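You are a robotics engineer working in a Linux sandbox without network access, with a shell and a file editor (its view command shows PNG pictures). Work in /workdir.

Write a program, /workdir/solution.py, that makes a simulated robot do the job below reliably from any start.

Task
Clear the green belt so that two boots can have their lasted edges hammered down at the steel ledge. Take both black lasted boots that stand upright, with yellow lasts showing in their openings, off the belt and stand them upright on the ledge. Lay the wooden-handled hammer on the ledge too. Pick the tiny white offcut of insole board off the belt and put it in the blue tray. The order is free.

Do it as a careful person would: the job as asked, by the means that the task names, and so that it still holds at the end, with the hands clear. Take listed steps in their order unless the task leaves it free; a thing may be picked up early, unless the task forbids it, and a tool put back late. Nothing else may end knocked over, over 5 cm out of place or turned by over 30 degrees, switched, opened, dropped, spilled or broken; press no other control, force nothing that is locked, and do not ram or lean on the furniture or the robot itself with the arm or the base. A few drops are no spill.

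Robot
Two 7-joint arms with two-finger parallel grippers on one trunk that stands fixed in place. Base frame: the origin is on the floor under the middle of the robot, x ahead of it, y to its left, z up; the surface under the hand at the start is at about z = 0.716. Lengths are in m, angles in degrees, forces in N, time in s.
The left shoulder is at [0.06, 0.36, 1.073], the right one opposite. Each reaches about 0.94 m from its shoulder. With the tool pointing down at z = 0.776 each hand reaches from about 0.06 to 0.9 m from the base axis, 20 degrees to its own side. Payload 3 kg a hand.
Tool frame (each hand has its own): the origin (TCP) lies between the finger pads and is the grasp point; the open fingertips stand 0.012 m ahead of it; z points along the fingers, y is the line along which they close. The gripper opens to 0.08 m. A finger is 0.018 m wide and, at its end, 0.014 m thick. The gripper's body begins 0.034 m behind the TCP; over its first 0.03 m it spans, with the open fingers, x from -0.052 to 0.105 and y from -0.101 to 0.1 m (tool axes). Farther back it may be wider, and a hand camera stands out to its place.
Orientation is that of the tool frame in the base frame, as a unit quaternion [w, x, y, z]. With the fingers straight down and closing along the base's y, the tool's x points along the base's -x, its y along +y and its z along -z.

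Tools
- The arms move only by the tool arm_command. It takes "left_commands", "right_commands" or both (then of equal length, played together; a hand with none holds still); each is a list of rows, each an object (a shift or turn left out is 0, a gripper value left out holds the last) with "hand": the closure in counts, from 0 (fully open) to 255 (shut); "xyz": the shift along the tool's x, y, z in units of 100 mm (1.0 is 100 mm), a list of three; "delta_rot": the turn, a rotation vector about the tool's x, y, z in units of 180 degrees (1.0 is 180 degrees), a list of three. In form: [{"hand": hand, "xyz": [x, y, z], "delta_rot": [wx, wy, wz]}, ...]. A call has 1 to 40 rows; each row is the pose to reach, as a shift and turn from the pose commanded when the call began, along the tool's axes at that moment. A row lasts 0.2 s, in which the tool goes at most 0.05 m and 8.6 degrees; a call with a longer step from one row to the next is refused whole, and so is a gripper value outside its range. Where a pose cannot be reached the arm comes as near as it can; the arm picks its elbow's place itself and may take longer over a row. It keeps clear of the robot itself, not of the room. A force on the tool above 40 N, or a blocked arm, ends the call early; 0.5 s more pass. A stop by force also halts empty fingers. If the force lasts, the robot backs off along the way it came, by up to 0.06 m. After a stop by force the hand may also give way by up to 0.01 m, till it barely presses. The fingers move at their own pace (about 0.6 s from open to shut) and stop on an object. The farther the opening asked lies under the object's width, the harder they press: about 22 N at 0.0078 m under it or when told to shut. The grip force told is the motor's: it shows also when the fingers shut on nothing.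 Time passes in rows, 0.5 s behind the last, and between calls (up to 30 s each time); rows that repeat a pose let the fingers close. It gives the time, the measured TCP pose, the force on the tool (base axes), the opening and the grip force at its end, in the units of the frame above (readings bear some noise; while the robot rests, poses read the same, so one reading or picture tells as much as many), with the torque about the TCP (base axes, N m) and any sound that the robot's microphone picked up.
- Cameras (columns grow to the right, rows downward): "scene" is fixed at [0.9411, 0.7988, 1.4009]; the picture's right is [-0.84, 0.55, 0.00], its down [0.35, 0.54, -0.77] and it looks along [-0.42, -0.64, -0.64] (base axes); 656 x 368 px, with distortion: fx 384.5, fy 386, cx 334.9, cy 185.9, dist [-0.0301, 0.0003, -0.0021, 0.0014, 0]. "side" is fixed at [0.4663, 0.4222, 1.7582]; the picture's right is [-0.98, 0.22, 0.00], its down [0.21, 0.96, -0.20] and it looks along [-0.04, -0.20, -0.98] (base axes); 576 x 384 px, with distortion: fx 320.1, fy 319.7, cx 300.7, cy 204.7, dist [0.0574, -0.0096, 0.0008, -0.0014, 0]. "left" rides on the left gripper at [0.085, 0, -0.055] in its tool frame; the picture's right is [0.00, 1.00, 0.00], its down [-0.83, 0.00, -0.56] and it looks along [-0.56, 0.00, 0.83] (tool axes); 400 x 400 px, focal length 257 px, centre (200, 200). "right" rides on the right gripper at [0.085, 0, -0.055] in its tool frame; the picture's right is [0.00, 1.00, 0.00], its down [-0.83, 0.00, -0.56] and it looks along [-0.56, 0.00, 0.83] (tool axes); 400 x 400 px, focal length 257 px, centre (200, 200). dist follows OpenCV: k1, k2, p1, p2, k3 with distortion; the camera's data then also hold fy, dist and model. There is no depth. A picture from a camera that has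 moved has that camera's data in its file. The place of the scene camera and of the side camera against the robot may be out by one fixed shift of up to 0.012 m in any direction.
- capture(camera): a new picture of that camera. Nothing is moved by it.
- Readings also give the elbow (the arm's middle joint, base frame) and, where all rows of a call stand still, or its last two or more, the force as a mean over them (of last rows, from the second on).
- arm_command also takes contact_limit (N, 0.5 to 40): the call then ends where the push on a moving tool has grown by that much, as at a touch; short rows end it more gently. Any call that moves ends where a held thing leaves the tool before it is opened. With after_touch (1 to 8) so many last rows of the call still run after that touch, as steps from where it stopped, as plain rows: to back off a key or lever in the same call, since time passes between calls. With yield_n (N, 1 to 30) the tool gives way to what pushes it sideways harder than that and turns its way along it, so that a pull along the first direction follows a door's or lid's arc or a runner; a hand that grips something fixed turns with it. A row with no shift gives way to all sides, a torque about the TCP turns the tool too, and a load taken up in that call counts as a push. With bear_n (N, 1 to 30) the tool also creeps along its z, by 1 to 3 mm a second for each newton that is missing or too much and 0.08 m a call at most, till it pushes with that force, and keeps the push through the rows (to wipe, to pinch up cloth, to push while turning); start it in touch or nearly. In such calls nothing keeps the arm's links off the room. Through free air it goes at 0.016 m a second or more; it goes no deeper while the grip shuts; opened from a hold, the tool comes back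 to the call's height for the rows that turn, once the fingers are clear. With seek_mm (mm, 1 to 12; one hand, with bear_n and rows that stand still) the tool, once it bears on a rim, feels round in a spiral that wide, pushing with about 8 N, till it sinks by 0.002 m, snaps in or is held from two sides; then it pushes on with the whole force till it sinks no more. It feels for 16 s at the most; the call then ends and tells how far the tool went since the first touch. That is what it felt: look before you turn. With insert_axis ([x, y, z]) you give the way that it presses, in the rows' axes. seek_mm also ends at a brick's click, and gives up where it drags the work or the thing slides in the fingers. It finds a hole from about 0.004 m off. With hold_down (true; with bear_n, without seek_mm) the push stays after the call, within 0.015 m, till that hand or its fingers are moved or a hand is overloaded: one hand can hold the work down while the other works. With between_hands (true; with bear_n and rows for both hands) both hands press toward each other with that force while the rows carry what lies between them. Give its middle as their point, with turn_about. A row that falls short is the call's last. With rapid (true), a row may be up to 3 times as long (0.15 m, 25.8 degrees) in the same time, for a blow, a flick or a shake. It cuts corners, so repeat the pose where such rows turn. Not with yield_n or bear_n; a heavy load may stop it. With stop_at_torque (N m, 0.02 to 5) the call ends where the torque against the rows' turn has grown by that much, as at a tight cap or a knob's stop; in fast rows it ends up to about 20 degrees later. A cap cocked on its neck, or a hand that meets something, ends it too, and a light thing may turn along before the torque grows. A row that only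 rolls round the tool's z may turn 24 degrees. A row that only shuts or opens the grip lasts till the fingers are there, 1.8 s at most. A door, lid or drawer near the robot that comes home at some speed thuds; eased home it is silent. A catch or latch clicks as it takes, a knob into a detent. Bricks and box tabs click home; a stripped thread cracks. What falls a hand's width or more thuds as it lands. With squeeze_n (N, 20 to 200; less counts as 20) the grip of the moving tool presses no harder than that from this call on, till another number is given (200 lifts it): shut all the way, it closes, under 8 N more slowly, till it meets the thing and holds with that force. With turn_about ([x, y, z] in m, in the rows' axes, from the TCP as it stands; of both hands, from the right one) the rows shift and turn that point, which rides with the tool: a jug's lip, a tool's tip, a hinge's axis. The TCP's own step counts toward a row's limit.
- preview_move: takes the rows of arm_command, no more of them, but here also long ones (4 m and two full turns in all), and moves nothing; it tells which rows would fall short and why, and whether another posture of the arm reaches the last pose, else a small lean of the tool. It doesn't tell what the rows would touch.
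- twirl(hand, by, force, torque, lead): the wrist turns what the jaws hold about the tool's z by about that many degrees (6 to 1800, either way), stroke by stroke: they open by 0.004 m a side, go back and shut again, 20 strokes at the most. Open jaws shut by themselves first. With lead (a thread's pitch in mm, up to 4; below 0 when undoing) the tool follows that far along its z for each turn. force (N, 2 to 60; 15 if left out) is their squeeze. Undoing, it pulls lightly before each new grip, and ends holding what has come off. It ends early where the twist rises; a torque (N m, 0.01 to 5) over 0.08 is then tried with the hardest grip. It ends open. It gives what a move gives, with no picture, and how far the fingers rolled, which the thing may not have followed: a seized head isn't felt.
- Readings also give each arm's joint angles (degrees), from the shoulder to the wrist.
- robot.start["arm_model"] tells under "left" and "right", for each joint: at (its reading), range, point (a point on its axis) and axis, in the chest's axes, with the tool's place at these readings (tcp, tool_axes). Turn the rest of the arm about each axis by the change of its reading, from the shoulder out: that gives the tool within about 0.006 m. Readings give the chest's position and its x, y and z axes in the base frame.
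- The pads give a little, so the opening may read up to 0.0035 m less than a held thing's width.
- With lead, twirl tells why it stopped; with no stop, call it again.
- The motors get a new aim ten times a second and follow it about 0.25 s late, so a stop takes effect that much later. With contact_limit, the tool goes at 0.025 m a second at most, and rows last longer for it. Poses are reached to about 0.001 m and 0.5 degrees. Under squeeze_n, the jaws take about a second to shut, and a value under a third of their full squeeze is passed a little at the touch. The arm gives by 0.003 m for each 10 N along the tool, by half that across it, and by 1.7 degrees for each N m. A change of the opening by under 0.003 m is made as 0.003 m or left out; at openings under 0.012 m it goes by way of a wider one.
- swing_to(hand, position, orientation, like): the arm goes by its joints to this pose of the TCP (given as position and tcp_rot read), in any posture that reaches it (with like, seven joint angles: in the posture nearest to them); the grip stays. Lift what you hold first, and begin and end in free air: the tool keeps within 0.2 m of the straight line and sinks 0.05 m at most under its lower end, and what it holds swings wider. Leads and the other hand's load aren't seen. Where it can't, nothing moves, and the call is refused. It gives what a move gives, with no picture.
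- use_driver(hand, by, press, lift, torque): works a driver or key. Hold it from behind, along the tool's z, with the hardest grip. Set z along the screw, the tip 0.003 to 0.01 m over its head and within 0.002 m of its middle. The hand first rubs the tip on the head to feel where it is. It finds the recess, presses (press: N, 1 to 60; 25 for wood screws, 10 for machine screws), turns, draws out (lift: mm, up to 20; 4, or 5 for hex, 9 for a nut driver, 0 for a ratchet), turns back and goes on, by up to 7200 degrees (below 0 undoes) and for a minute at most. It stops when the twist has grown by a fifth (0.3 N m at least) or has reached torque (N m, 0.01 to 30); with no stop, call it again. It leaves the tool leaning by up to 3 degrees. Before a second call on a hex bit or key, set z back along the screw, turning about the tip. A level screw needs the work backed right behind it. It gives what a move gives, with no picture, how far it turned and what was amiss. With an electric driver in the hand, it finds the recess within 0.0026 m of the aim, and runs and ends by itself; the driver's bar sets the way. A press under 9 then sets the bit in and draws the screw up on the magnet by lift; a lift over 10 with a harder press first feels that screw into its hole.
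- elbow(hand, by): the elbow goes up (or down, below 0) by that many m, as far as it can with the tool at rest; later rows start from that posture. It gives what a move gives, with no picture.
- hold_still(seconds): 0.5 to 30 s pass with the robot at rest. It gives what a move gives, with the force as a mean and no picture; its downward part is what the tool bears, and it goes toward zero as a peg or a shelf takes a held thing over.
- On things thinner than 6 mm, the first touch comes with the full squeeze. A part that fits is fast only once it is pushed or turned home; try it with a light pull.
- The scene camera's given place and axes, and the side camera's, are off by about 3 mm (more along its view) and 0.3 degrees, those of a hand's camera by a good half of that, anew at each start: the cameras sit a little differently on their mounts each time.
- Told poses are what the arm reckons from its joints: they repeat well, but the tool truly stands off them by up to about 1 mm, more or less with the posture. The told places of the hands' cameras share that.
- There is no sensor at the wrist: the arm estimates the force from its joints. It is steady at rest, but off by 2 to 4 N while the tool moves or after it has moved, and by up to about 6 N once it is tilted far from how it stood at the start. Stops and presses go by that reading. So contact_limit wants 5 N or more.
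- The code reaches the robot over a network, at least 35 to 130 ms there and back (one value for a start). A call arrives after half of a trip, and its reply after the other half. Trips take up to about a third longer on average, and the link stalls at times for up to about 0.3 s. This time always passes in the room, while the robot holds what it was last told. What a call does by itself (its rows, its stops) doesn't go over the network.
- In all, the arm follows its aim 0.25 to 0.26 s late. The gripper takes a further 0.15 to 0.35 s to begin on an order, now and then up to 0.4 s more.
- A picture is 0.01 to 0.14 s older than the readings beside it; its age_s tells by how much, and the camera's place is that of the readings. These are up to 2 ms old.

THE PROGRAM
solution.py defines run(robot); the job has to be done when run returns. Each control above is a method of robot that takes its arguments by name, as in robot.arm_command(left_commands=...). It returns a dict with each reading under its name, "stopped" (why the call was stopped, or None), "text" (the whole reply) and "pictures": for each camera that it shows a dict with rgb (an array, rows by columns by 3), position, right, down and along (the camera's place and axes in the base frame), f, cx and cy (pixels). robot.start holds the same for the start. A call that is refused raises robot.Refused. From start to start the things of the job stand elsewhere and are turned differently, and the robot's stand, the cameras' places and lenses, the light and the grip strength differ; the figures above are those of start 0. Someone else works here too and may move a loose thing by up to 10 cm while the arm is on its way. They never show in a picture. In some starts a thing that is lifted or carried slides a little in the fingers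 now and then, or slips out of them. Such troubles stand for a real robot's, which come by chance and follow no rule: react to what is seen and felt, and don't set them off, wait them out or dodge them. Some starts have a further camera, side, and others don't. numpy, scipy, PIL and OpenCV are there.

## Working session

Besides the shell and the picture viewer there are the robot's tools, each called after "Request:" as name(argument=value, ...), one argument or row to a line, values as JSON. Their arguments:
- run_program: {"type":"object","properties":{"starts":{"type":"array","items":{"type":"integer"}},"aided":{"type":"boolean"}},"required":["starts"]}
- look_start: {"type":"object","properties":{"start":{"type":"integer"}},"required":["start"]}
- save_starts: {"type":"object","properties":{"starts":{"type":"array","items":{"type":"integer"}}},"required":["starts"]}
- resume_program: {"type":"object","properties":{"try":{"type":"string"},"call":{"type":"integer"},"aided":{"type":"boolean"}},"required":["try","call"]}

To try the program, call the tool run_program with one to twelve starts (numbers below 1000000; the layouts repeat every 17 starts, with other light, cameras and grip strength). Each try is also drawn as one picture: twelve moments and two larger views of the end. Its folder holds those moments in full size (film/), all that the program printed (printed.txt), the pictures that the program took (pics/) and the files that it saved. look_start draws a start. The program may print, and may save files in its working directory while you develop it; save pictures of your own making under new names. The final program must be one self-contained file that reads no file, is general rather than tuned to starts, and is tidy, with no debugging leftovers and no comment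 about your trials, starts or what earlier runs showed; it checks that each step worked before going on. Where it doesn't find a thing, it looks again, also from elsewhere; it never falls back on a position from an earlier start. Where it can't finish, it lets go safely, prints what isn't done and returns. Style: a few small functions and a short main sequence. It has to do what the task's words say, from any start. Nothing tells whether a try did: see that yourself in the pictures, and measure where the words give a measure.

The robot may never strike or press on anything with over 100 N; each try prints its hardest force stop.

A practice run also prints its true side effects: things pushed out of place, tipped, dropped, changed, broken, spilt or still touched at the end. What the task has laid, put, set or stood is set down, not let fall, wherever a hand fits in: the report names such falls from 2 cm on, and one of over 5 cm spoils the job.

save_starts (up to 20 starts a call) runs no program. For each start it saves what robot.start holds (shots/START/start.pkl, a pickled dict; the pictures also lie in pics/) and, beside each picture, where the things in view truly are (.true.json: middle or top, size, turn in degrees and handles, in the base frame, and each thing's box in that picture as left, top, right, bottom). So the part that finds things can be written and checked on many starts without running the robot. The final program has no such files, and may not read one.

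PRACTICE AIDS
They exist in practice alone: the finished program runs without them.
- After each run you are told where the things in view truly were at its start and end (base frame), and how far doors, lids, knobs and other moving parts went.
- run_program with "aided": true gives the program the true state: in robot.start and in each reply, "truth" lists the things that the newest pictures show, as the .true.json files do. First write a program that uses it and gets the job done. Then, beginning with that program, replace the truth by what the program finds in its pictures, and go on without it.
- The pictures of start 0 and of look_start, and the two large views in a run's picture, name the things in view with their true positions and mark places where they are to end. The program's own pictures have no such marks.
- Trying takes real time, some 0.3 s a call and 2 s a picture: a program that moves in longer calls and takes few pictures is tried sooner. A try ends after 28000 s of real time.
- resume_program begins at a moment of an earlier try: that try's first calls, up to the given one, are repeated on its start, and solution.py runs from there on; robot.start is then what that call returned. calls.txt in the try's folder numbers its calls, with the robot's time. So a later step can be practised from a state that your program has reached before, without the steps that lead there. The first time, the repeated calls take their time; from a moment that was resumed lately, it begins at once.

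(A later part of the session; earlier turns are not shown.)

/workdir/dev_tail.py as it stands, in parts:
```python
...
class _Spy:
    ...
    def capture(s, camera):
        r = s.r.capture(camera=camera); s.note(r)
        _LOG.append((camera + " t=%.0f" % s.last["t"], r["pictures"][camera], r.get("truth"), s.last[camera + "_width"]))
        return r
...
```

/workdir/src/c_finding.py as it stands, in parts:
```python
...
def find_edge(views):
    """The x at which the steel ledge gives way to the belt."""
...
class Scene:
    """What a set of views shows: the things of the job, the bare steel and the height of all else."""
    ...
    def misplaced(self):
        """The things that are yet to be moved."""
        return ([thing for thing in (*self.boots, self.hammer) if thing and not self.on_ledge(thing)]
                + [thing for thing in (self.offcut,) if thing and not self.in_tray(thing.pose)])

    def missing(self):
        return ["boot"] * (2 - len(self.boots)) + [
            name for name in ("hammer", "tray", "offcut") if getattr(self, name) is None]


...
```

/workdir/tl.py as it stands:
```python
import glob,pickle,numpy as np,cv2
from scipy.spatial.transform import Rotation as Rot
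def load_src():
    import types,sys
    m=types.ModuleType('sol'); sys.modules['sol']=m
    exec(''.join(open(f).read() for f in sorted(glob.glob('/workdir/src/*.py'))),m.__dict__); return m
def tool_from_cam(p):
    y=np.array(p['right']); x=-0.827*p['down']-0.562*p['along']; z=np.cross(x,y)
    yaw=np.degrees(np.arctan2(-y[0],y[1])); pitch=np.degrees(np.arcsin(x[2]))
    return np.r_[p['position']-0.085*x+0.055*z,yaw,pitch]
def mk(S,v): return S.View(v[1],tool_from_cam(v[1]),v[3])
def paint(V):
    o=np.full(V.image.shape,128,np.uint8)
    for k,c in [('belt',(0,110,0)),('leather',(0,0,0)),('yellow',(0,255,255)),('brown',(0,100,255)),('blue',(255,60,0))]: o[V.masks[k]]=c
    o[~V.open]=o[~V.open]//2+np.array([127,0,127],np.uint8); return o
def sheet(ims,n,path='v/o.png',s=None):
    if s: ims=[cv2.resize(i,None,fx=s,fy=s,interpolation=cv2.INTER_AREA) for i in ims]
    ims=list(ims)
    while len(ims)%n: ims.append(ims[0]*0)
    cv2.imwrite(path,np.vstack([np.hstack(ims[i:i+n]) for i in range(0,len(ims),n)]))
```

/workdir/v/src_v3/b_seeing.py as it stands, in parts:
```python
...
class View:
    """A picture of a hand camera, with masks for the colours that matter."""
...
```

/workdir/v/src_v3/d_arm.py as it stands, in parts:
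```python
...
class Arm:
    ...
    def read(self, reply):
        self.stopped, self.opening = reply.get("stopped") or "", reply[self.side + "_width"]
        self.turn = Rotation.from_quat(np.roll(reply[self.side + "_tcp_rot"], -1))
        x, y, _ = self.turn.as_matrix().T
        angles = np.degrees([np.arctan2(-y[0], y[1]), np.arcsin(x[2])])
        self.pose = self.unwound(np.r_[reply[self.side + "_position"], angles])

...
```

View /workdir/runs/041_start143/film.png

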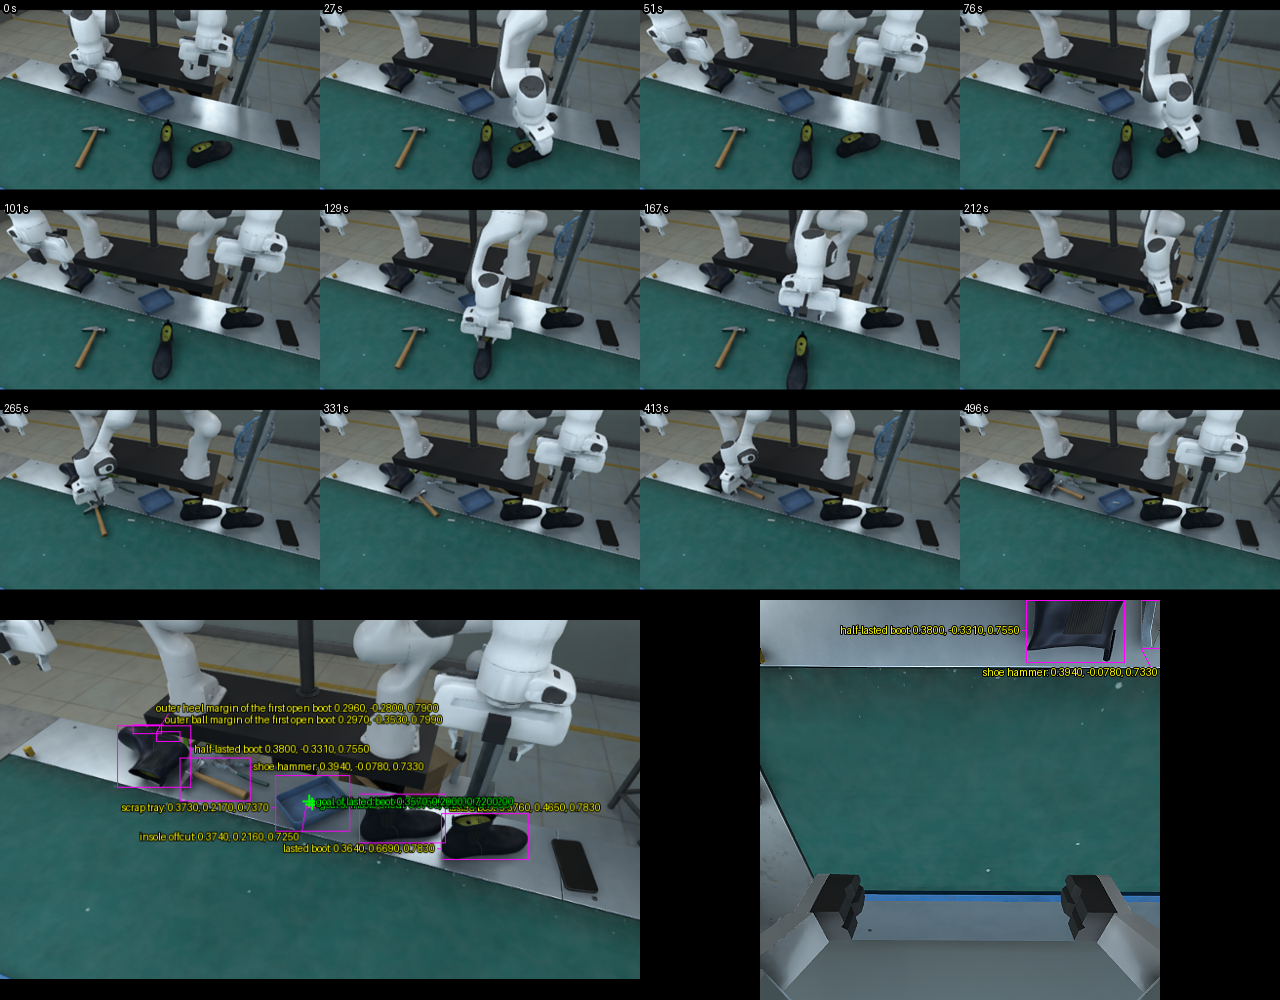

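Request:
run_program(
  starts=[150,151,152,153,154,155,156,157],
)

```text
start 150: the program ran to its end; ended at 273 s after 157 calls; force stops 0; side effects: none; picture: runs/042_start150/film.png
truly, at the start (base frame, m): insole offcut middle [0.58, 0.0, 0.717], turned -32.0 degrees; scrap tray middle [0.338, 0.229, 0.739], turned -44.0 degrees; shoe hammer middle [0.758, 0.12, 0.729], turned -175.0 degrees; steel ledge top [0.357, 0.2, 0.72], turned 0.0 degrees; lasted boot middle [0.554, 0.331, 0.779], turned -88.0 degrees; lasted boot middle [0.543, 0.607, 0.779], turned 123.0 degrees; lasting pincers middle [0.304, -0.036, 0.728], turned -97.0 degrees; green pincer handle middle [0.28, -0.026, 0.728], turned to 12.9 degrees (shut 0.0, open 32.0); outer heel margin of the first open boot middle [0.296, -0.28, 0.79], turned to 72.0 degrees (shut 0.0, open 125.0); line lamp switch middle [0.067, 0.586, 1.2], turned to 12.0 degrees (shut -12.0, open 12.0); half-lasted boot middle [0.38, -0.331, 0.755], turned -89.0 degrees
truly, at the end (base frame, m): insole offcut middle [0.333, 0.233, 0.727], turned -40.0 degrees; scrap tray middle [0.338, 0.229, 0.739], turned -44.0 degrees; shoe hammer middle [0.401, -0.056, 0.733], turned -100.0 degrees; steel ledge top [0.357, 0.2, 0.72], turned 0.0 degrees; lasted boot middle [0.362, 0.423, 0.783], turned 131.0 degrees; lasted boot middle [0.396, 0.612, 0.783], turned 98.0 degrees; outer ball margin of the first open boot middle [0.297, -0.353, 0.799], turned to 72.0 degrees (shut 0.0, open 125.0); half-lasted boot middle [0.38, -0.331, 0.755], turned -89.0 degrees; outer heel margin of the first open boot middle [0.296, -0.28, 0.79], turned to 72.0 degrees (shut 0.0, open 125.0)
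truly, parts that move: green pincer handle turns from 0 (shut) to 32 (open) degrees: 12.9 at the start, 12.9 to 12.9 on the way, 12.9 at the end; outer heel margin of the first open boot turns from 0 (shut) to 125 (open) degrees: 72 at the start, 72 to 72 on the way, 72 at the end; line lamp switch turns from -12 (shut) to 12 (open) degrees: 12 at the start, 12 to 12 on the way, 12 at the end; outer ball margin of the first open boot turns from 0 (shut) to 125 (open) degrees: 72 at the start, 72 to 72 on the way, 72 at the end
Done.

start 151: the program ran to its end; ended at 297 s after 168 calls; force stops 0; side effects: none; picture: runs/042_start151/film.png
truly, at the start (base frame, m): insole offcut middle [0.704, 0.134, 0.717], turned -6.0 degrees; scrap tray middle [0.374, 0.278, 0.737], turned -172.0 degrees; shoe hammer middle [0.759, -0.021, 0.729], turned -117.0 degrees; steel ledge top [0.407, 0.15, 0.72], turned 0.0 degrees; lasted boot middle [0.62, 0.207, 0.779], turned 179.0 degrees; lasted boot middle [0.639, 0.425, 0.779], turned 160.0 degrees; lasting pincers middle [0.354, -0.086, 0.728], turned -97.0 degrees; green pincer handle middle [0.33, -0.076, 0.728], turned to 12.9 degrees (shut 0.0, open 32.0); outer heel margin of the first open boot middle [0.346, -0.33, 0.79], turned to 72.0 degrees (shut 0.0, open 125.0); half-lasted boot middle [0.43, -0.381, 0.755], turned -89.0 degrees; outer ball margin of the first open boot middle [0.347, -0.403, 0.799], turned to 72.0 degrees (shut 0.0, open 125.0); flask cap middle [0.252, 0.522, 0.636], turned 0.0 degrees
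truly, at the end (base frame, m): insole offcut middle [0.368, 0.282, 0.725], turned -20.0 degrees; scrap tray middle [0.374, 0.278, 0.737], turned -172.0 degrees; shoe hammer middle [0.441, -0.062, 0.733], turned -90.0 degrees; steel ledge top [0.407, 0.15, 0.72], turned 0.0 degrees; lasted boot middle [0.409, 0.472, 0.783], turned 131.0 degrees; lasted boot middle [0.414, 0.652, 0.783], turned 120.0 degrees; outer ball margin of the first open boot middle [0.347, -0.403, 0.799], turned to 72.0 degrees (shut 0.0, open 125.0); outer heel margin of the first open boot middle [0.346, -0.33, 0.79], turned to 72.0 degrees (shut 0.0, open 125.0); half-lasted boot middle [0.43, -0.381, 0.755], turned -89.0 degrees
truly, parts that move: green pincer handle turns from 0 (shut) to 32 (open) degrees: 12.9 at the start, 12.9 to 12.9 on the way, 12.9 at the end; outer heel margin of the first open boot turns from 0 (shut) to 125 (open) degrees: 72 at the start, 72 to 72 on the way, 72 at the end; outer ball margin of the first open boot turns from 0 (shut) to 125 (open) degrees: 72 at the start, 72 to 72 on the way, 72 at the end; inner heel margin of the first open boot turns from 0 (shut) to 125 (open) degrees: 72 at the start, 72 to 72 on the way, 72 at the end
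Done.

start 152: the program ran to its end; ended at 255 s after 138 calls; force stops 0; side effects: none; picture: runs/042_start152/film.png
truly, at the start (base frame, m): insole offcut middle [0.687, -0.074, 0.717], turned 94.0 degrees; scrap tray middle [0.437, 0.273, 0.737], turned 15.0 degrees; shoe hammer middle [0.794, 0.092, 0.729], turned -172.0 degrees; steel ledge top [0.407, 0.15, 0.72], turned 0.0 degrees; lasted boot middle [0.678, 0.258, 0.779], turned 12.0 degrees; lasted boot middle [0.645, 0.557, 0.779], turned 103.0 degrees; lasting pincers middle [0.354, -0.086, 0.728], turned -97.0 degrees; green pincer handle middle [0.33, -0.076, 0.728], turned to 12.9 degrees (shut 0.0, open 32.0)
truly, at the end (base frame, m): insole offcut middle [0.435, 0.273, 0.725], turned 100.0 degrees; scrap tray middle [0.437, 0.273, 0.737], turned 15.0 degrees; shoe hammer middle [0.433, 0.044, 0.733], turned 110.0 degrees; steel ledge top [0.407, 0.15, 0.72], turned 0.0 degrees; lasted boot middle [0.41, 0.478, 0.783], turned 131.0 degrees; lasted boot middle [0.415, 0.651, 0.783], turned 121.0 degrees; outer ball margin of the first open boot middle [0.347, -0.403, 0.799], turned to 72.0 degrees (shut 0.0, open 125.0); outer heel margin of the first open boot middle [0.346, -0.33, 0.79], turned to 72.0 degrees (shut 0.0, open 125.0); half-lasted boot middle [0.43, -0.381, 0.755], turned -89.0 degrees; inner heel margin of the first open boot middle [0.341, -0.335, 0.73], turned to 72.0 degrees (shut 0.0, open 125.0)
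truly, parts that move: green pincer handle turns from 0 (shut) to 32 (open) degrees: 12.9 at the start, 12.9 to 12.9 on the way, 12.9 at the end; outer heel margin of the first open boot turns from 0 (shut) to 125 (open) degrees: 72 at the start, 72 to 72 on the way, 72 at the end; outer ball margin of the first open boot turns from 0 (shut) to 125 (open) degrees: 72 at the start, 72 to 72 on the way, 72 at the end; inner heel margin of the first open boot turns from 0 (shut) to 125 (open) degrees: 72 at the start, 72 to 72 on the way, 72 at the end
Done.

start 153: the program ran to its end; ended at 237 s after 138 calls; force stops 0; side effects: none; picture: runs/042_start153/film.png
truly, at the start (base frame, m): insole offcut middle [0.769, 0.194, 0.717], turned -152.0 degrees; scrap tray middle [0.415, 0.109, 0.737], turned 90.0 degrees; shoe hammer middle [0.717, -0.022, 0.729], turned 105.0 degrees; steel ledge top [0.407, 0.15, 0.72], turned 0.0 degrees; lasted boot middle [0.613, 0.288, 0.779], turned 162.0 degrees; lasted boot middle [0.578, 0.507, 0.779], turned 101.0 degrees; lasting pincers middle [0.354, -0.086, 0.728], turned -97.0 degrees; green pincer handle middle [0.33, -0.076, 0.728], turned to 12.9 degrees (shut 0.0, open 32.0); line lamp switch middle [0.117, 0.536, 1.2], turned to 12.0 degrees (shut -12.0, open 12.0); outer heel margin of the first open boot middle [0.346, -0.33, 0.79], turned to 72.0 degrees (shut 0.0, open 125.0); half-lasted boot middle [0.43, -0.381, 0.755], turned -89.0 degrees; outer ball margin of the first open boot middle [0.347, -0.403, 0.799], turned to 72.0 degrees (shut 0.0, open 125.0)
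truly, at the end (base frame, m): insole offcut middle [0.412, 0.112, 0.725], turned -160.0 degrees; scrap tray middle [0.416, 0.108, 0.737], turned 90.0 degrees; shoe hammer middle [0.463, -0.126, 0.733], turned 100.0 degrees; steel ledge top [0.407, 0.15, 0.72], turned 0.0 degrees; lasted boot middle [0.415, 0.451, 0.783], turned 110.0 degrees; lasted boot middle [0.412, 0.665, 0.783], turned 120.0 degrees; outer ball margin of the first open boot middle [0.347, -0.403, 0.799], turned to 72.0 degrees (shut 0.0, open 125.0); outer heel margin of the first open boot middle [0.346, -0.33, 0.79], turned to 72.0 degrees (shut 0.0, open 125.0); half-lasted boot middle [0.43, -0.381, 0.755], turned -89.0 degrees; line lamp switch middle [0.117, 0.536, 1.2], turned to 12.0 degrees (shut -12.0, open 12.0)
truly, parts that move: green pincer handle turns from 0 (shut) to 32 (open) degrees: 12.9 at the start, 12.9 to 12.9 on the way, 12.9 at the end; line lamp switch turns from -12 (shut) to 12 (open) degrees: 12 at the start, 12 to 12 on the way, 12 at the end; outer heel margin of the first open boot turns from 0 (shut) to 125 (open) degrees: 72 at the start, 72 to 72 on the way, 72 at the end; outer ball margin of the first open boot turns from 0 (shut) to 125 (open) degrees: 72 at the start, 72 to 72 on the way, 72 at the end; inner heel margin of the first open boot turns from 0 (shut) to 125 (open) degrees: 72 at the start, 72 to 72 on the way, 72 at the end
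Done.

start 154: the program ran to its end; ended at 479 s after 272 calls; force stops 0; side effects: none; picture: runs/042_start154/film.png
truly, at the start (base frame, m): insole offcut middle [0.603, 0.1, 0.717], turned 96.0 degrees; scrap tray middle [0.319, 0.164, 0.739], turned 42.0 degrees; shoe hammer middle [0.615, -0.004, 0.729], turned 7.0 degrees; steel ledge top [0.357, 0.15, 0.72], turned 0.0 degrees; lasted boot middle [0.606, 0.261, 0.779], turned -90.0 degrees; lasted boot middle [0.663, 0.484, 0.779], turned -23.0 degrees; lasting pincers middle [0.304, -0.086, 0.728], turned -97.0 degrees; green pincer handle middle [0.28, -0.076, 0.728], turned to 12.9 degrees (shut 0.0, open 32.0); outer heel margin of the first open boot middle [0.296, -0.33, 0.79], turned to 72.0 degrees (shut 0.0, open 125.0); half-lasted boot middle [0.38, -0.381, 0.755], turned -89.0 degrees; outer ball margin of the first open boot middle [0.297, -0.403, 0.799], turned to 72.0 degrees (shut 0.0, open 125.0)
truly, at the end (base frame, m): insole offcut middle [0.315, 0.163, 0.727], turned 100.0 degrees; scrap tray middle [0.319, 0.164, 0.739], turned 42.0 degrees; shoe hammer middle [0.4, -0.012, 0.733], turned 100.0 degrees; steel ledge top [0.357, 0.15, 0.72], turned 0.0 degrees; lasted boot middle [0.362, 0.394, 0.783], turned -119.0 degrees; lasted boot middle [0.392, 0.639, 0.783], turned 91.0 degrees; outer ball margin of the first open boot middle [0.297, -0.403, 0.799], turned to 72.0 degrees (shut 0.0, open 125.0); half-lasted boot middle [0.38, -0.381, 0.755], turned -89.0 degrees; outer heel margin of the first open boot middle [0.296, -0.33, 0.79], turned to 72.0 degrees (shut 0.0, open 125.0)
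truly, parts that move: green pincer handle turns from 0 (shut) to 32 (open) degrees: 12.9 at the start, 12.9 to 12.9 on the way, 12.9 at the end; outer heel margin of the first open boot turns from 0 (shut) to 125 (open) degrees: 72 at the start, 72 to 72 on the way, 72 at the end; outer ball margin of the first open boot turns from 0 (shut) to 125 (open) degrees: 72 at the start, 72 to 72 on the way, 72 at the end
Done.

start 155: the program ran to its end; ended at 236 s after 138 calls; force stops 0; side effects: none; picture: runs/042_start155/film.png
truly, at the start (base frame, m): insole offcut middle [0.757, 0.102, 0.717], turned 122.0 degrees; scrap tray middle [0.344, 0.287, 0.737], turned -119.0 degrees; shoe hammer middle [0.76, -0.016, 0.729], turned -176.0 degrees; steel ledge top [0.357, 0.15, 0.72], turned 0.0 degrees; lasted boot middle [0.545, 0.225, 0.779], turned -99.0 degrees; lasted boot middle [0.639, 0.454, 0.779], turned 23.0 degrees; lasting pincers middle [0.304, -0.086, 0.728], turned -97.0 degrees; green pincer handle middle [0.28, -0.076, 0.728], turned to 12.9 degrees (shut 0.0, open 32.0); outer heel margin of the first open boot middle [0.296, -0.33, 0.79], turned to 72.0 degrees (shut 0.0, open 125.0); half-lasted boot middle [0.38, -0.381, 0.755], turned -89.0 degrees; outer ball margin of the first open boot middle [0.297, -0.403, 0.799], turned to 72.0 degrees (shut 0.0, open 125.0)
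truly, at the end (base frame, m): insole offcut middle [0.363, 0.3, 0.725], turned 140.0 degrees; scrap tray middle [0.344, 0.287, 0.737], turned -119.0 degrees; shoe hammer middle [0.408, -0.139, 0.733], turned -110.0 degrees; steel ledge top [0.357, 0.15, 0.72], turned 0.0 degrees; lasted boot middle [0.4, 0.087, 0.783], turned -90.0 degrees; lasted boot middle [0.393, 0.632, 0.783], turned 90.0 degrees; outer ball margin of the first open boot middle [0.297, -0.403, 0.799], turned to 72.0 degrees (shut 0.0, open 125.0); half-lasted boot middle [0.38, -0.381, 0.755], turned -89.0 degrees; outer heel margin of the first open boot middle [0.296, -0.33, 0.79], turned to 72.0 degrees (shut 0.0, open 125.0)
truly, parts that move: green pincer handle turns from 0 (shut) to 32 (open) degrees: 12.9 at the start, 12.9 to 12.9 on the way, 12.9 at the end; outer heel margin of the first open boot turns from 0 (shut) to 125 (open) degrees: 72 at the start, 72 to 72 on the way, 72 at the end; outer ball margin of the first open boot turns from 0 (shut) to 125 (open) degrees: 72 at the start, 72 to 72 on the way, 72 at the end
Done.

start 156: the program ran to its end; ended at 257 s after 138 calls; force stops 0; side effects: none; picture: runs/042_start156/film.png
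truly, at the start (base frame, m): insole offcut middle [0.73, 0.104, 0.717], turned 48.0 degrees; scrap tray middle [0.33, 0.176, 0.739], turned -46.0 degrees; shoe hammer middle [0.631, -0.036, 0.729], turned 28.0 degrees; steel ledge top [0.357, 0.15, 0.72], turned 0.0 degrees; lasted boot middle [0.579, 0.218, 0.779], turned -25.0 degrees; lasted boot middle [0.57, 0.436, 0.779], turned 34.0 degrees; lasting pincers middle [0.304, -0.086, 0.728], turned -97.0 degrees; green pincer handle middle [0.28, -0.076, 0.728], turned to 12.9 degrees (shut 0.0, open 32.0); outer heel margin of the first open boot middle [0.296, -0.33, 0.79], turned to 72.0 degrees (shut 0.0, open 125.0); half-lasted boot middle [0.38, -0.381, 0.755], turned -89.0 degrees; outer ball margin of the first open boot middle [0.297, -0.403, 0.799], turned to 72.0 degrees (shut 0.0, open 125.0)
truly, at the end (base frame, m): insole offcut middle [0.352, 0.167, 0.726], turned 40.0 degrees; scrap tray middle [0.33, 0.176, 0.739], turned -46.0 degrees; shoe hammer middle [0.393, -0.138, 0.733], turned -100.0 degrees; steel ledge top [0.357, 0.15, 0.72], turned 0.0 degrees; lasted boot middle [0.392, 0.367, 0.783], turned -89.0 degrees; lasted boot middle [0.394, 0.63, 0.783], turned 90.0 degrees; outer ball margin of the first open boot middle [0.297, -0.403, 0.799], turned to 72.0 degrees (shut 0.0, open 125.0); half-lasted boot middle [0.38, -0.381, 0.755], turned -89.0 degrees; outer heel margin of the first open boot middle [0.296, -0.33, 0.79], turned to 72.0 degrees (shut 0.0, open 125.0)
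truly, parts that move: green pincer handle turns from 0 (shut) to 32 (open) degrees: 12.9 at the start, 12.9 to 12.9 on the way, 12.9 at the end; outer heel margin of the first open boot turns from 0 (shut) to 125 (open) degrees: 72 at the start, 72 to 72 on the way, 72 at the end; outer ball margin of the first open boot turns from 0 (shut) to 125 (open) degrees: 72 at the start, 72 to 72 on the way, 72 at the end
Done.

start 157: the program ran to its end; ended at 253 s after 137 calls; force stops 0; side effects: none; picture: runs/042_start157/film.png
truly, at the start (base frame, m): insole offcut middle [0.767, 0.116, 0.717], turned 63.0 degrees; scrap tray middle [0.38, 0.302, 0.737], turned 55.0 degrees; shoe hammer middle [0.697, -0.013, 0.729], turned -13.0 degrees; steel ledge top [0.407, 0.15, 0.72], turned 0.0 degrees; lasted boot middle [0.623, 0.217, 0.779], turned 28.0 degrees; lasted boot middle [0.738, 0.467, 0.779], turned 30.0 degrees; line lamp switch middle [0.117, 0.536, 1.2], turned to 12.0 degrees (shut -12.0, open 12.0); flask cap middle [0.252, 0.522, 0.636], turned 0.0 degrees
truly, at the end (base frame, m): insole offcut middle [0.374, 0.302, 0.725], turned 40.0 degrees; scrap tray middle [0.38, 0.302, 0.737], turned 54.0 degrees; shoe hammer middle [0.432, 0.054, 0.733], turned 90.0 degrees; steel ledge top [0.407, 0.15, 0.72], turned 0.0 degrees; lasted boot middle [0.417, 0.457, 0.783], turned 131.0 degrees; lasted boot middle [0.433, 0.663, 0.783], turned 81.0 degrees; outer ball margin of the first open boot middle [0.347, -0.403, 0.799], turned to 72.0 degrees (shut 0.0, open 125.0); outer heel margin of the first open boot middle [0.346, -0.33, 0.79], turned to 72.0 degrees (shut 0.0, open 125.0); half-lasted boot middle [0.43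, -0.381, 0.755], turned -89.0 degrees; inner ball margin of the first open boot middle [0.341, -0.409, 0.731], turned to 72.0 degrees (shut 0.0, open 125.0); inner heel margin of the first open boot middle [0.341, -0.335, 0.73], turned to 72.0 degrees (shut 0.0, open 125.0)
truly, parts that move: line lamp switch turns from -12 (shut) to 12 (open) degrees: 12 at the start, 12 to 12 on the way, 12 at the end; outer heel margin of the first open boot turns from 0 (shut) to 125 (open) degrees: 72 at the start, 72 to 72 on the way, 72 at the end; outer ball margin of the first open boot turns from 0 (shut) to 125 (open) degrees: 72 at the start, 72 to 72 on the way, 72 at the end; inner heel margin of the first open boot turns from 0 (shut) to 125 (open) degrees: 72 at the start, 72 to 72 on the way, 72 at the end; green pincer handle turns from 0 (shut) to 32 (open) degrees: 12.9 at the start, 12.9 to 12.9 on the way, 12.9 at the end; inner ball margin of the first open boot turns from 0 (shut) to 125 (open) degrees: 72 at the start, 72 to 72 on the way, 72 at the end
Done.
```

```bash
cd /workdir; ls runs/042_start154/pics | head -8; ls runs/042_start154/pics | wc -l; python - <<'E'
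import json,glob
f=sorted(glob.glob('runs/042_start154/pics/*.json'))[5]; print(f,open(f).read()[:600])
E
head -50 runs/042_start154/calls.txt | awk '{printf "%s:%s ",$2,substr($4,1,1)}'
```

```text
000_left.json
000_left.png
000_right.json
000_right.png
000_scene.json
000_scene.png
000_side.json
000_side.png
160
runs/042_start154/pics/006_right.json {"position": [0.3603, 0.1206, 1.2202], "right": [-0.0018, 1.0, -0.0007], "down": [0.9447, 0.0019, 0.328], "along": [0.328, -0.0001, -0.9447], "f": 256.7, "cx": 200.0, "cy": 200.0, "age_s": 0.018}
2.1:s 3.9:s 4.0:c 5.9:s 6.0:c 7.5:s 7.6:c 10.1:s 12.4:s 12.6:c 15.5:s 15.6:c 21.7:s 25.9:s 25.9:c 27.6:a 27.7:c 30.1:a 31.1:a 32.7:s 34.6:s 34.7:c 36.6:s 36.7:c 38.3:s 38.4:c 40.8:s 43.2:s 43.3:c 46.1:s 46.2:c 53.3:s 57.4:s 57.5:c 59.1:a 59.2:c 60.1:a 63.9:a 65.3:a 65.4:c 67.6:a 69.5:a 70.3:a 73.2:a 74.7:a 76.3:a 77.3:a 79.5:s 81.4:s 81.6:c 
```

View /workdir/runs/042_start154/film.png

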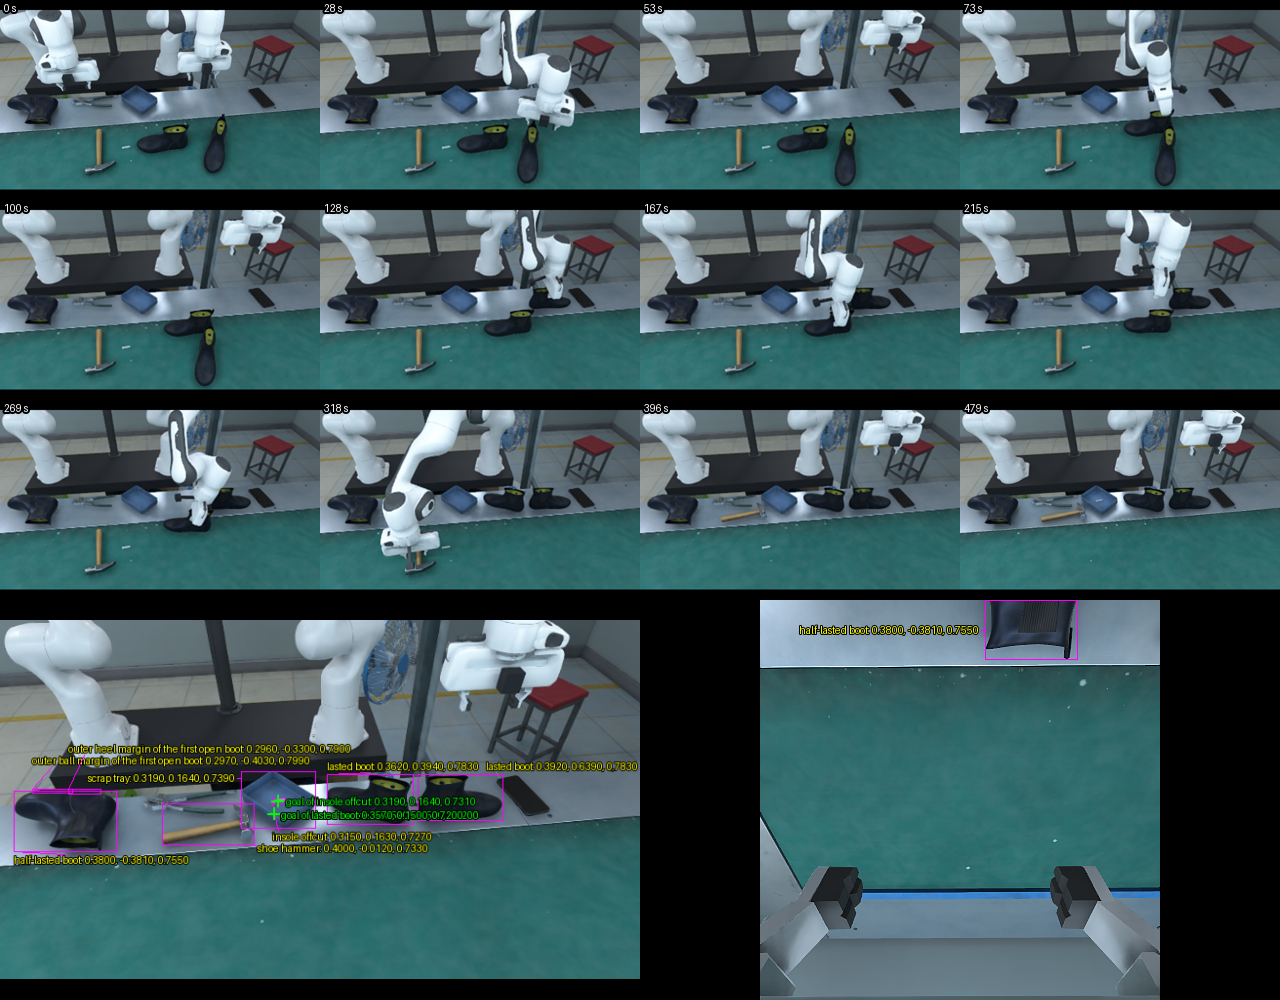

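```bash
cd /workdir; cat > t_trace.py <<'E'
import tl,glob,json,sys,cv2,numpy as np,os
S=tl.load_src()
def view(f):
    d=json.load(open(f)); p={k:np.array(v) if isinstance(v,list) else v for k,v in d.items()}
    p['rgb']=cv2.imread(f[:-4]+'png')[...,::-1]; return p
for d in sys.argv[1:]:
    calls=[l.split() for l in open(d+'/calls.txt') if l[0].isdigit()]
    pics={int(os.path.basename(f)[:3]):f for f in glob.glob(d+'/pics/*.json') if not os.path.basename(f).startswith('000')}
    caps=[i for i,c in enumerate(calls) if c[3]=='capture']; files=[pics[k] for k in sorted(pics)]
    assert len(caps)==len(files),(len(caps),len(files))
    groups=[]; 
    for i,f in zip(caps,files):
        p=view(f); high=p['position'][2]>1.085
        if not groups or groups[-1][0]!=high: groups.append([high,[]])
        groups[-1][1].append((i,p))
    surveys=[g for h,g in groups if h]
    print(d,len(surveys)-1,'rounds',flush=True)
    if len(surveys)==5: continue
    prev=None
    for k,g in enumerate(surveys):
        vs=[S.View(p,tl.tool_from_cam(p),0.08) for _,p in g]; sc=S.Scene(vs,S.find_edge(vs))
        if prev:
            seq=''.join(c[3][0] for c in calls[surveys[k-1][-1][0]+1:g[0][0]])
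            ch=[]
            for t in sc.things:
                old=[o for o in prev.things if o.name==t.name]
                if all(np.linalg.norm(o.pose[:2]-t.pose[:2])>0.012 for o in old): ch.append(f"{t.name}->{t.pose[:2].round(3)} {t.pose[3]:.0f}"+(' placed' if t not in sc.misplaced() else ''))
            print('   t',calls[g[0][0]][1],seq,len(g),ch,sc.missing() or '',flush=True)
        prev=sc
E
export OMP_NUM_THREADS=1 OPENBLAS_NUM_THREADS=1; (python t_trace.py runs/041_* > v/t1.txt 2>&1 &); python t_trace.py runs/042_* > v/t2.txt 2>&1; sleep 60; cat v/t1.txt v/t2.txt
```

```text
runs/041_start141 5 rounds
   t 58.9 sscacaaacaaaaaaaaass 5 ['boot->[0.391 0.656] 89 placed'] 
   t 101.2 sscacaaacaaaaass 5 [] 
   t 152.8 sscacaaacaaaaaaaaass 5 ['boot->[0.359 0.456] 130 placed'] 
   t 207.4 sascacaaacaaaaaaaaasa 5 ['hammer->[ 0.391 -0.095] 259 placed'] 
   t 263.4 sascacaaaaaaacaaaaaaasa 5 ['offcut->[0.338 0.168] 116 placed'] 
runs/041_start142 5 rounds
   t 57.6 sscacaaacaaaaaaaaass 5 ['boot->[0.444 0.658] 79 placed'] 
   t 103.0 sscacaaacaaaaaaass 5 ['boot->[0.597 0.302] 348'] 
   t 155.4 sscacaaacaaaaaaaaass 5 ['boot->[0.414 0.435] 298 placed'] 
   t 210.8 sascacaaacaaaaaaaaass 5 ['hammer->[ 0.442 -0.007] 90 placed'] 
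   t 270.5 sascacaaaaaaacaaaaaasa 5 ['offcut->[0.373 0.202] 60 placed'] 
runs/041_start143 10 rounds
   t 47.5 sscacaaacaaaaaaass 5 ['boot->[0.538 0.578] 132'] 
   t 97.3 sscacaaacaaaaaaaaass 5 ['boot->[0.367 0.666] 119 placed'] 
   t 140.6 sscacaaacaaaaass 5 [] 
   t 172.6 sscacaass 5 ['boot->[0.736 0.363] 11'] 
   t 226.3 sscacaaacaaaaaaaaass 5 ['boot->[0.379 0.465] 120 placed'] 
   t 273.0 sascacaaacaaaaaaass 5 ['hammer->[ 0.575 -0.013] -136'] 
   t 323.4 sascacaaacaaaaaaass 5 ['hammer->[ 0.476 -0.033] 241'] 
   t 368.6 sascacaaacaaaaasa 5 [] 
   t 421.8 sascacaaacaaaaaaaaass 5 ['hammer->[ 0.384 -0.076] 259 placed'] 
   t 478.2 sascacaaaaaaacaaaaaasa 5 ['offcut->[0.375 0.22 ] 100 placed'] 
runs/041_start144 4 rounds
runs/041_start145 4 rounds
runs/041_start146 4 rounds
runs/041_start147 6 rounds
   t 57.0 sscacaaacaaaaaaaaaass 5 ['boot->[0.393 0.651] 89 placed'] 
   t 99.7 sscacaaacaaaaaass 5 ['boot->[0.615 0.35 ] 51'] 
   t 142.5 sscacaaacaaaaass 5 [] 
   t 195.8 sscacaaacaaaaaaaaass 5 ['boot->[0.36  0.418] 230 placed'] 
   t 252.7 sascacaaacaaaaaaaaass 5 ['hammer->[ 0.382 -0.12 ] 260 placed'] 
   t 309.9 sascacaaaaaaacaaaaaasa 5 ['offcut->[0.363 0.117] 100 placed'] 
runs/041_start148 5 rounds
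   t 61.2 sscacaaaacaaaaaaaaass 5 ['boot->[0.389 0.629] 90 placed'] 
   t 114.8 sscacaaacaaaaaaaaass 5 ['boot->[0.351 0.445] 130 placed'] 
   t 165.2 sascacaaacaaaaaaass 5 ['hammer->[0.62  0.017] 171'] 
   t 222.8 sascacaaacaaaaaaaaass 5 ['hammer->[0.386 0.038] 110 placed'] 
   t 286.7 sascacaaaaaaacaaaaaasa 5 ['offcut->[0.297 0.269] 140 placed'] 
runs/041_start149 6 rounds
runs/042_start150 5 rounds
   t 34.2 sscacaass 5 ['boot->[0.558 0.547] 121'] 
   t 84.6 sscacaaacaaaaaaaaass 5 ['boot->[0.394 0.61 ] 97 placed'] 
   t 138.8 sscacaaacaaaaaaaaaass 5 ['boot->[0.36  0.424] 130 placed'] 
   t 195.7 sascacaaacaaaaaaaaass 5 ['hammer->[ 0.392 -0.05 ] 259 placed'] 
   t 256.2 sascacaaaaaaacaaaaaasa 5 ['offcut->[0.334 0.238] 140 placed'] 
runs/042_start151 5 rounds
   t 58.3 sscacaaacaaaaaaaaass 5 ['boot->[0.415 0.65 ] 119 placed'] 
   t 113.6 sscacaaacaaaaaaaaaass 5 ['boot->[0.409 0.472] 131 placed'] 
   t 160.0 sascacaaacaaaaaaasa 5 ['hammer->[ 0.675 -0.027] 248'] 
   t 214.1 sascacaaacaaaaaaaaaasa 5 ['hammer->[ 0.431 -0.06 ] 269 placed'] 
   t 276.6 sascacaaaaaaacaaaaaass 5 ['offcut->[0.368 0.287] 160 placed'] 
runs/042_start152 4 rounds
runs/042_start153 4 rounds
runs/042_start154 9 rounds
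   t 34.7 sscacaass 5 ['boot->[0.709 0.425] 343'] 
   t 81.6 sscacaaacaaaaaaass 5 ['boot->[0.527 0.385] 269'] 
   t 137.5 sscacaaacaaaaaaaaass 5 ['boot->[0.389 0.633] 90 placed'] 
   t 192.5 sscacaaacaaaaaaaaaaass 5 ['boot->[0.513 0.383] 260'] 
   t 236.6 sscacaaacaaaaass 5 [] 
   t 289.4 sscacaaacaaaaaaaaass 5 ['boot->[0.361 0.392] 241 placed'] 
   t 340.9 sascacaaacaaaaaaass 5 ['hammer->[ 0.547 -0.028] 31'] 
   t 397.7 sascacaaacaaaaaaaaass 5 ['hammer->[ 0.409 -0.011] 99 placed'] 
   t 460.2 sascacaaaaaaacaaaaaasa 5 ['offcut->[0.315 0.161] 101 placed'] 
runs/042_start155 4 rounds
runs/042_start156 4 rounds
runs/042_start157 4 rounds
```

```bash
cd /workdir; tail -9 v/t1.txt; awk '$2>146 && $2<193 {printf "%s|%s:%s  ",$1,$2,substr($4,1,1)}' runs/042_start154/calls.txt; echo; awk '$2>245 && $2<290 {printf "%s|%s:%s  ",$1,$2,substr($4,1,1)}' runs/042_start154/calls.txt; echo; ls runs/042_start154/film
```

```text
   t 309.9 sascacaaaaaaacaaaaaasa 5 ['offcut->[0.363 0.117] 100 placed'] 
runs/041_start148 5 rounds
   t 61.2 sscacaaaacaaaaaaaaass 5 ['boot->[0.389 0.629] 90 placed'] 
   t 114.8 sscacaaacaaaaaaaaass 5 ['boot->[0.351 0.445] 130 placed'] 
   t 165.2 sascacaaacaaaaaaass 5 ['hammer->[0.62  0.017] 171'] 
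   t 222.8 sascacaaacaaaaaaaaass 5 ['hammer->[0.386 0.038] 110 placed'] 
   t 286.7 sascacaaaaaaacaaaaaasa 5 ['offcut->[0.297 0.269] 140 placed'] 
runs/041_start149 6 rounds
   t 60.4 sscacaaacaaaaaaaaaass 5 ['boot->[0.36  0.648] 120 placed'] 
86|147.0:s  87|147.1:c  88|149.9:s  89|150.0:c  90|156.6:s  91|160.4:s  92|160.5:c  93|162.2:a  94|162.3:c  95|163.1:a  96|167.1:a  97|168.3:a  98|168.4:c  99|170.3:a  100|172.2:a  101|172.9:a  102|175.6:a  103|177.6:a  104|178.7:a  105|179.7:a  106|182.4:a  107|184.1:a  108|185.7:a  109|186.7:a  110|189.7:s  111|192.4:s  112|192.5:c  
144|246.5:s  145|246.7:c  146|248.7:s  147|248.8:c  148|255.4:s  149|258.9:s  150|259.1:c  151|260.8:a  152|260.9:c  153|261.7:a  154|265.7:a  155|267.1:a  156|267.2:c  157|269.1:a  158|271.0:a  159|271.8:a  160|274.4:a  161|276.6:a  162|279.7:a  163|281.4:a  164|283.0:a  165|284.2:a  166|286.7:s  167|289.3:s  168|289.4:c  
00_0s.png
01_28s.png
02_53s.png
03_73s.png
04_100s.png
05_128s.png
06_167s.png
07_215s.png
08_269s.png
09_318s.png
10_396s.png
11_479s.png
```

```bash
cd /workdir; cat > solution.py <<'E'
import cv2
def run(robot):
    s = robot.start
    print({k: s.get(k) for k in ("t", "stopped", "left_position", "left_tcp_rot", "left_force", "left_width")})
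    for cam in ("left", "scene"):
        r = robot.capture(camera=cam)
        cv2.imwrite("probe_" + cam + ".png", r["pictures"][cam]["rgb"][..., ::-1])
    print([(t["name"], t["centre"], t["yaw"], t["tilt"]) for t in r["truth"] if t["name"] in ("lasted boot", "scrap tray")])
E
```

```text
(no output)
```

Request:
resume_program(
  try="runs/042_start154",
  call=104,
  aided=true,
)

```text
start 154: the program ran to its end; ended at 179 s after 2 calls; force stops 0; side effects: boot is still touched; picture: runs/043_start154/film.png
truly, at the start (base frame, m): insole offcut middle [0.603, 0.1, 0.717], turned 96.0 degrees; scrap tray middle [0.319, 0.164, 0.739], turned 42.0 degrees; shoe hammer middle [0.615, -0.004, 0.729], turned 7.0 degrees; steel ledge top [0.357, 0.15, 0.72], turned 0.0 degrees; lasted boot middle [0.606, 0.261, 0.779], turned -90.0 degrees; lasted boot middle [0.663, 0.484, 0.779], turned -23.0 degrees; lasting pincers middle [0.304, -0.086, 0.728], turned -97.0 degrees; green pincer handle middle [0.28, -0.076, 0.728], turned to 12.9 degrees (shut 0.0, open 32.0); outer heel margin of the first open boot middle [0.296, -0.33, 0.79], turned to 72.0 degrees (shut 0.0, open 125.0); half-lasted boot middle [0.38, -0.381, 0.755], turned -89.0 degrees; outer ball margin of the first open boot middle [0.297, -0.403, 0.799], turned to 72.0 degrees (shut 0.0, open 125.0)
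truly, at the end (base frame, m): insole offcut middle [0.603, 0.1, 0.717], turned 96.0 degrees; scrap tray middle [0.319, 0.164, 0.739], turned 42.0 degrees; shoe hammer middle [0.615, -0.004, 0.729], turned 7.0 degrees; steel ledge top [0.357, 0.15, 0.72], turned 0.0 degrees; lasted boot middle [0.371, 0.394, 0.787], turned -124.0 degrees; lasted boot middle [0.392, 0.639, 0.783], turned 91.0 degrees; flask cap middle [0.202, 0.522, 0.636], turned 0.0 degrees; outer ball margin of the first open boot middle [0.297, -0.403, 0.799], turned to 72.0 degrees (shut 0.0, open 125.0); vacuum flask middle [0.202, 0.522, 0.549], turned 0.0 degrees; half-lasted boot middle [0.38, -0.381, 0.755], turned -89.0 degrees; outer heel margin of the first open boot middle [0.296, -0.33, 0.79], turned to 72.0 degrees (shut 0.0, open 125.0); mobile phone middle [0.36, 0.83, 0.724], turned 100.0 degrees
truly, parts that move: green pincer handle turns from 0 (shut) to 32 (open) degrees: 12.9 at the start, 12.9 to 12.9 on the way, 12.9 at the end; outer heel margin of the first open boot turns from 0 (shut) to 125 (open) degrees: 72 at the start, 72 to 72 on the way, 72 at the end; outer ball margin of the first open boot turns from 0 (shut) to 125 (open) degrees: 72 at the start, 72 to 72 on the way, 72 at the end
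{'t': 178.7, 'stopped': "stopped in row 2 (left hand): the force on the tool changed by as much as was asked; the commanded pose now lies on the row's line, as far along as the tool got", 'left_position': [0.3795, 0.4109, 0.8363], 'left_tcp_rot': [-0.076, -0.499, 0.862, -0.044], 'left_force': [0.1, 1.2, -3.9], 'left_width': 0.0321}
[('scrap tray', [0.319, 0.164, 0.739], 42.0, 1), ('lasted boot', [0.371, 0.394, 0.787], -124.0, 8), ('lasted boot', [0.392, 0.639, 0.783], 91.0, 0)]
```

```bash
cd /workdir; cp v/clean_v4.py solution.py; tail -8 v/t1.txt; python - <<'E'
import cv2,glob,numpy as np
d=sorted(glob.glob('runs/043_*'))[-1]
a=cv2.imread(d+'/probe_scene.png'); b=cv2.imread(d+'/probe_left.png')
a=cv2.resize(a[60:300,260:600],None,fx=2.5,fy=2.5); b=cv2.resize(b,(600,600))
cv2.imwrite('v/o.png',np.hstack([a,b]))
E
```

```text
   t 286.7 sascacaaaaaaacaaaaaasa 5 ['offcut->[0.297 0.269] 140 placed'] 
runs/041_start149 6 rounds
   t 60.4 sscacaaacaaaaaaaaaass 5 ['boot->[0.36  0.648] 120 placed'] 
   t 114.4 sscacaaacaaaaaaaaass 5 ['boot->[0.389 0.431] 110 placed'] 
   t 160.0 sascacaaacaaaaaaasa 5 ['hammer->[ 0.638 -0.042] 132'] 
   t 215.2 sascacaaacaaaaaaaaass 5 ['hammer->[0.386 0.043] 109 placed'] 
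   t 275.3 sascacaaaaaaaaaaaaass 5 ['offcut->[0.599 0.003] -160'] 
   t 338.9 sascacaaaaaaacaaaaaasa 5 ['offcut->[0.296 0.295] -161 placed'] 
```

View /workdir/v/o.png

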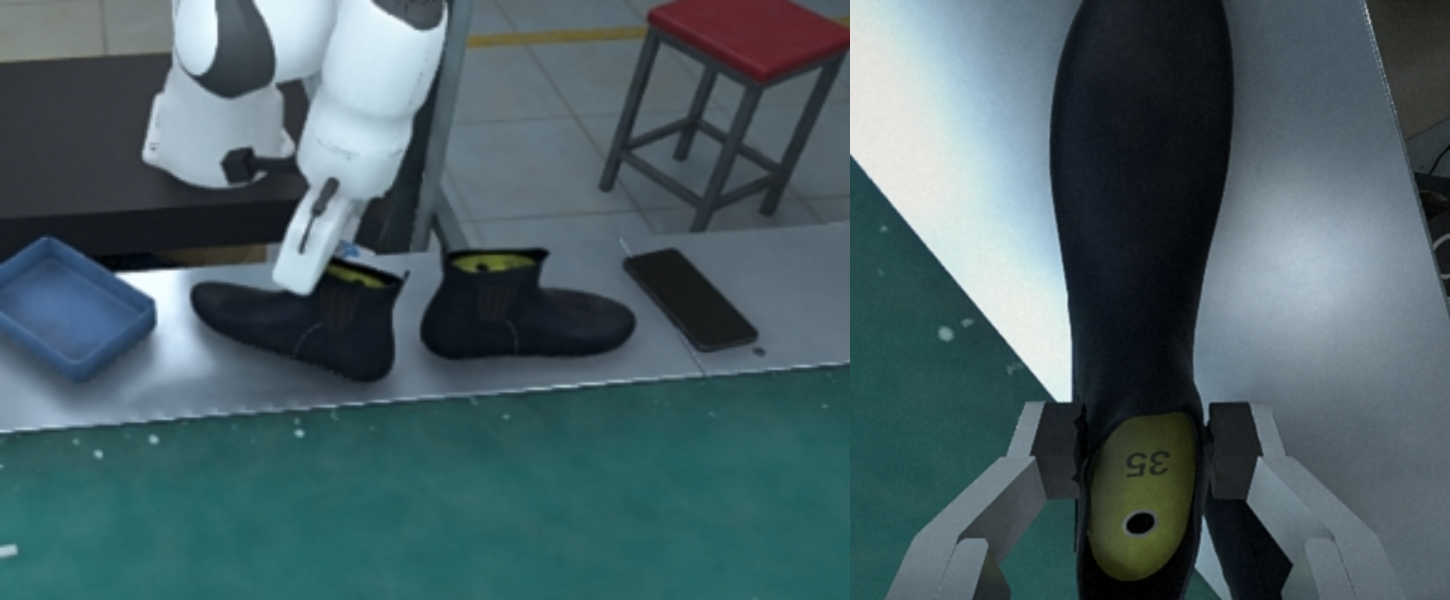

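```bash
cd /workdir; cmp solution.py runs/042_start157/solution.py && cmp solution.py runs/041_start141/solution.py && echo "same as tested"; python -m py_compile solution.py && grep -n -E "^\s*#" solution.py | grep -v -- "-----"; grep -c -i -E "truth|pickle|open\(|imread" solution.py
```

```text
same as tested
136:        # A hammer's head is steel like the ledge, but a disc of this radius (in pixels) does not fit on it.
384:        # A thing that is not known is taken to be as high as it is wide.
473:        # A post stands beside the shoulder, and the elbow swings out farther the lower the hand is.
572:# In the order in which the things are moved: the tallest first.
578:    # Pitched fingertips touch the ground with one edge only, so they should meet the offcut squarely in its middle.
623:    # The taller a thing is, the more room is left over it.
640:        # The boots go to the far end of the bare stretch, to leave room for what follows.
699:        # Only the offcut may be set down at another pitch than it was taken at.
725:# Places of the camera (x, y, z, pitch): the usual ones, then more for what these do not show.
755:    # From close by, the hammer's head mirrors the belt and seems shifted.
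761:        # It is so thin that the fingertips have to be right on the ground.
806:        # The fingertips leave the ground before they open, so as not to drag the tray.
0
```

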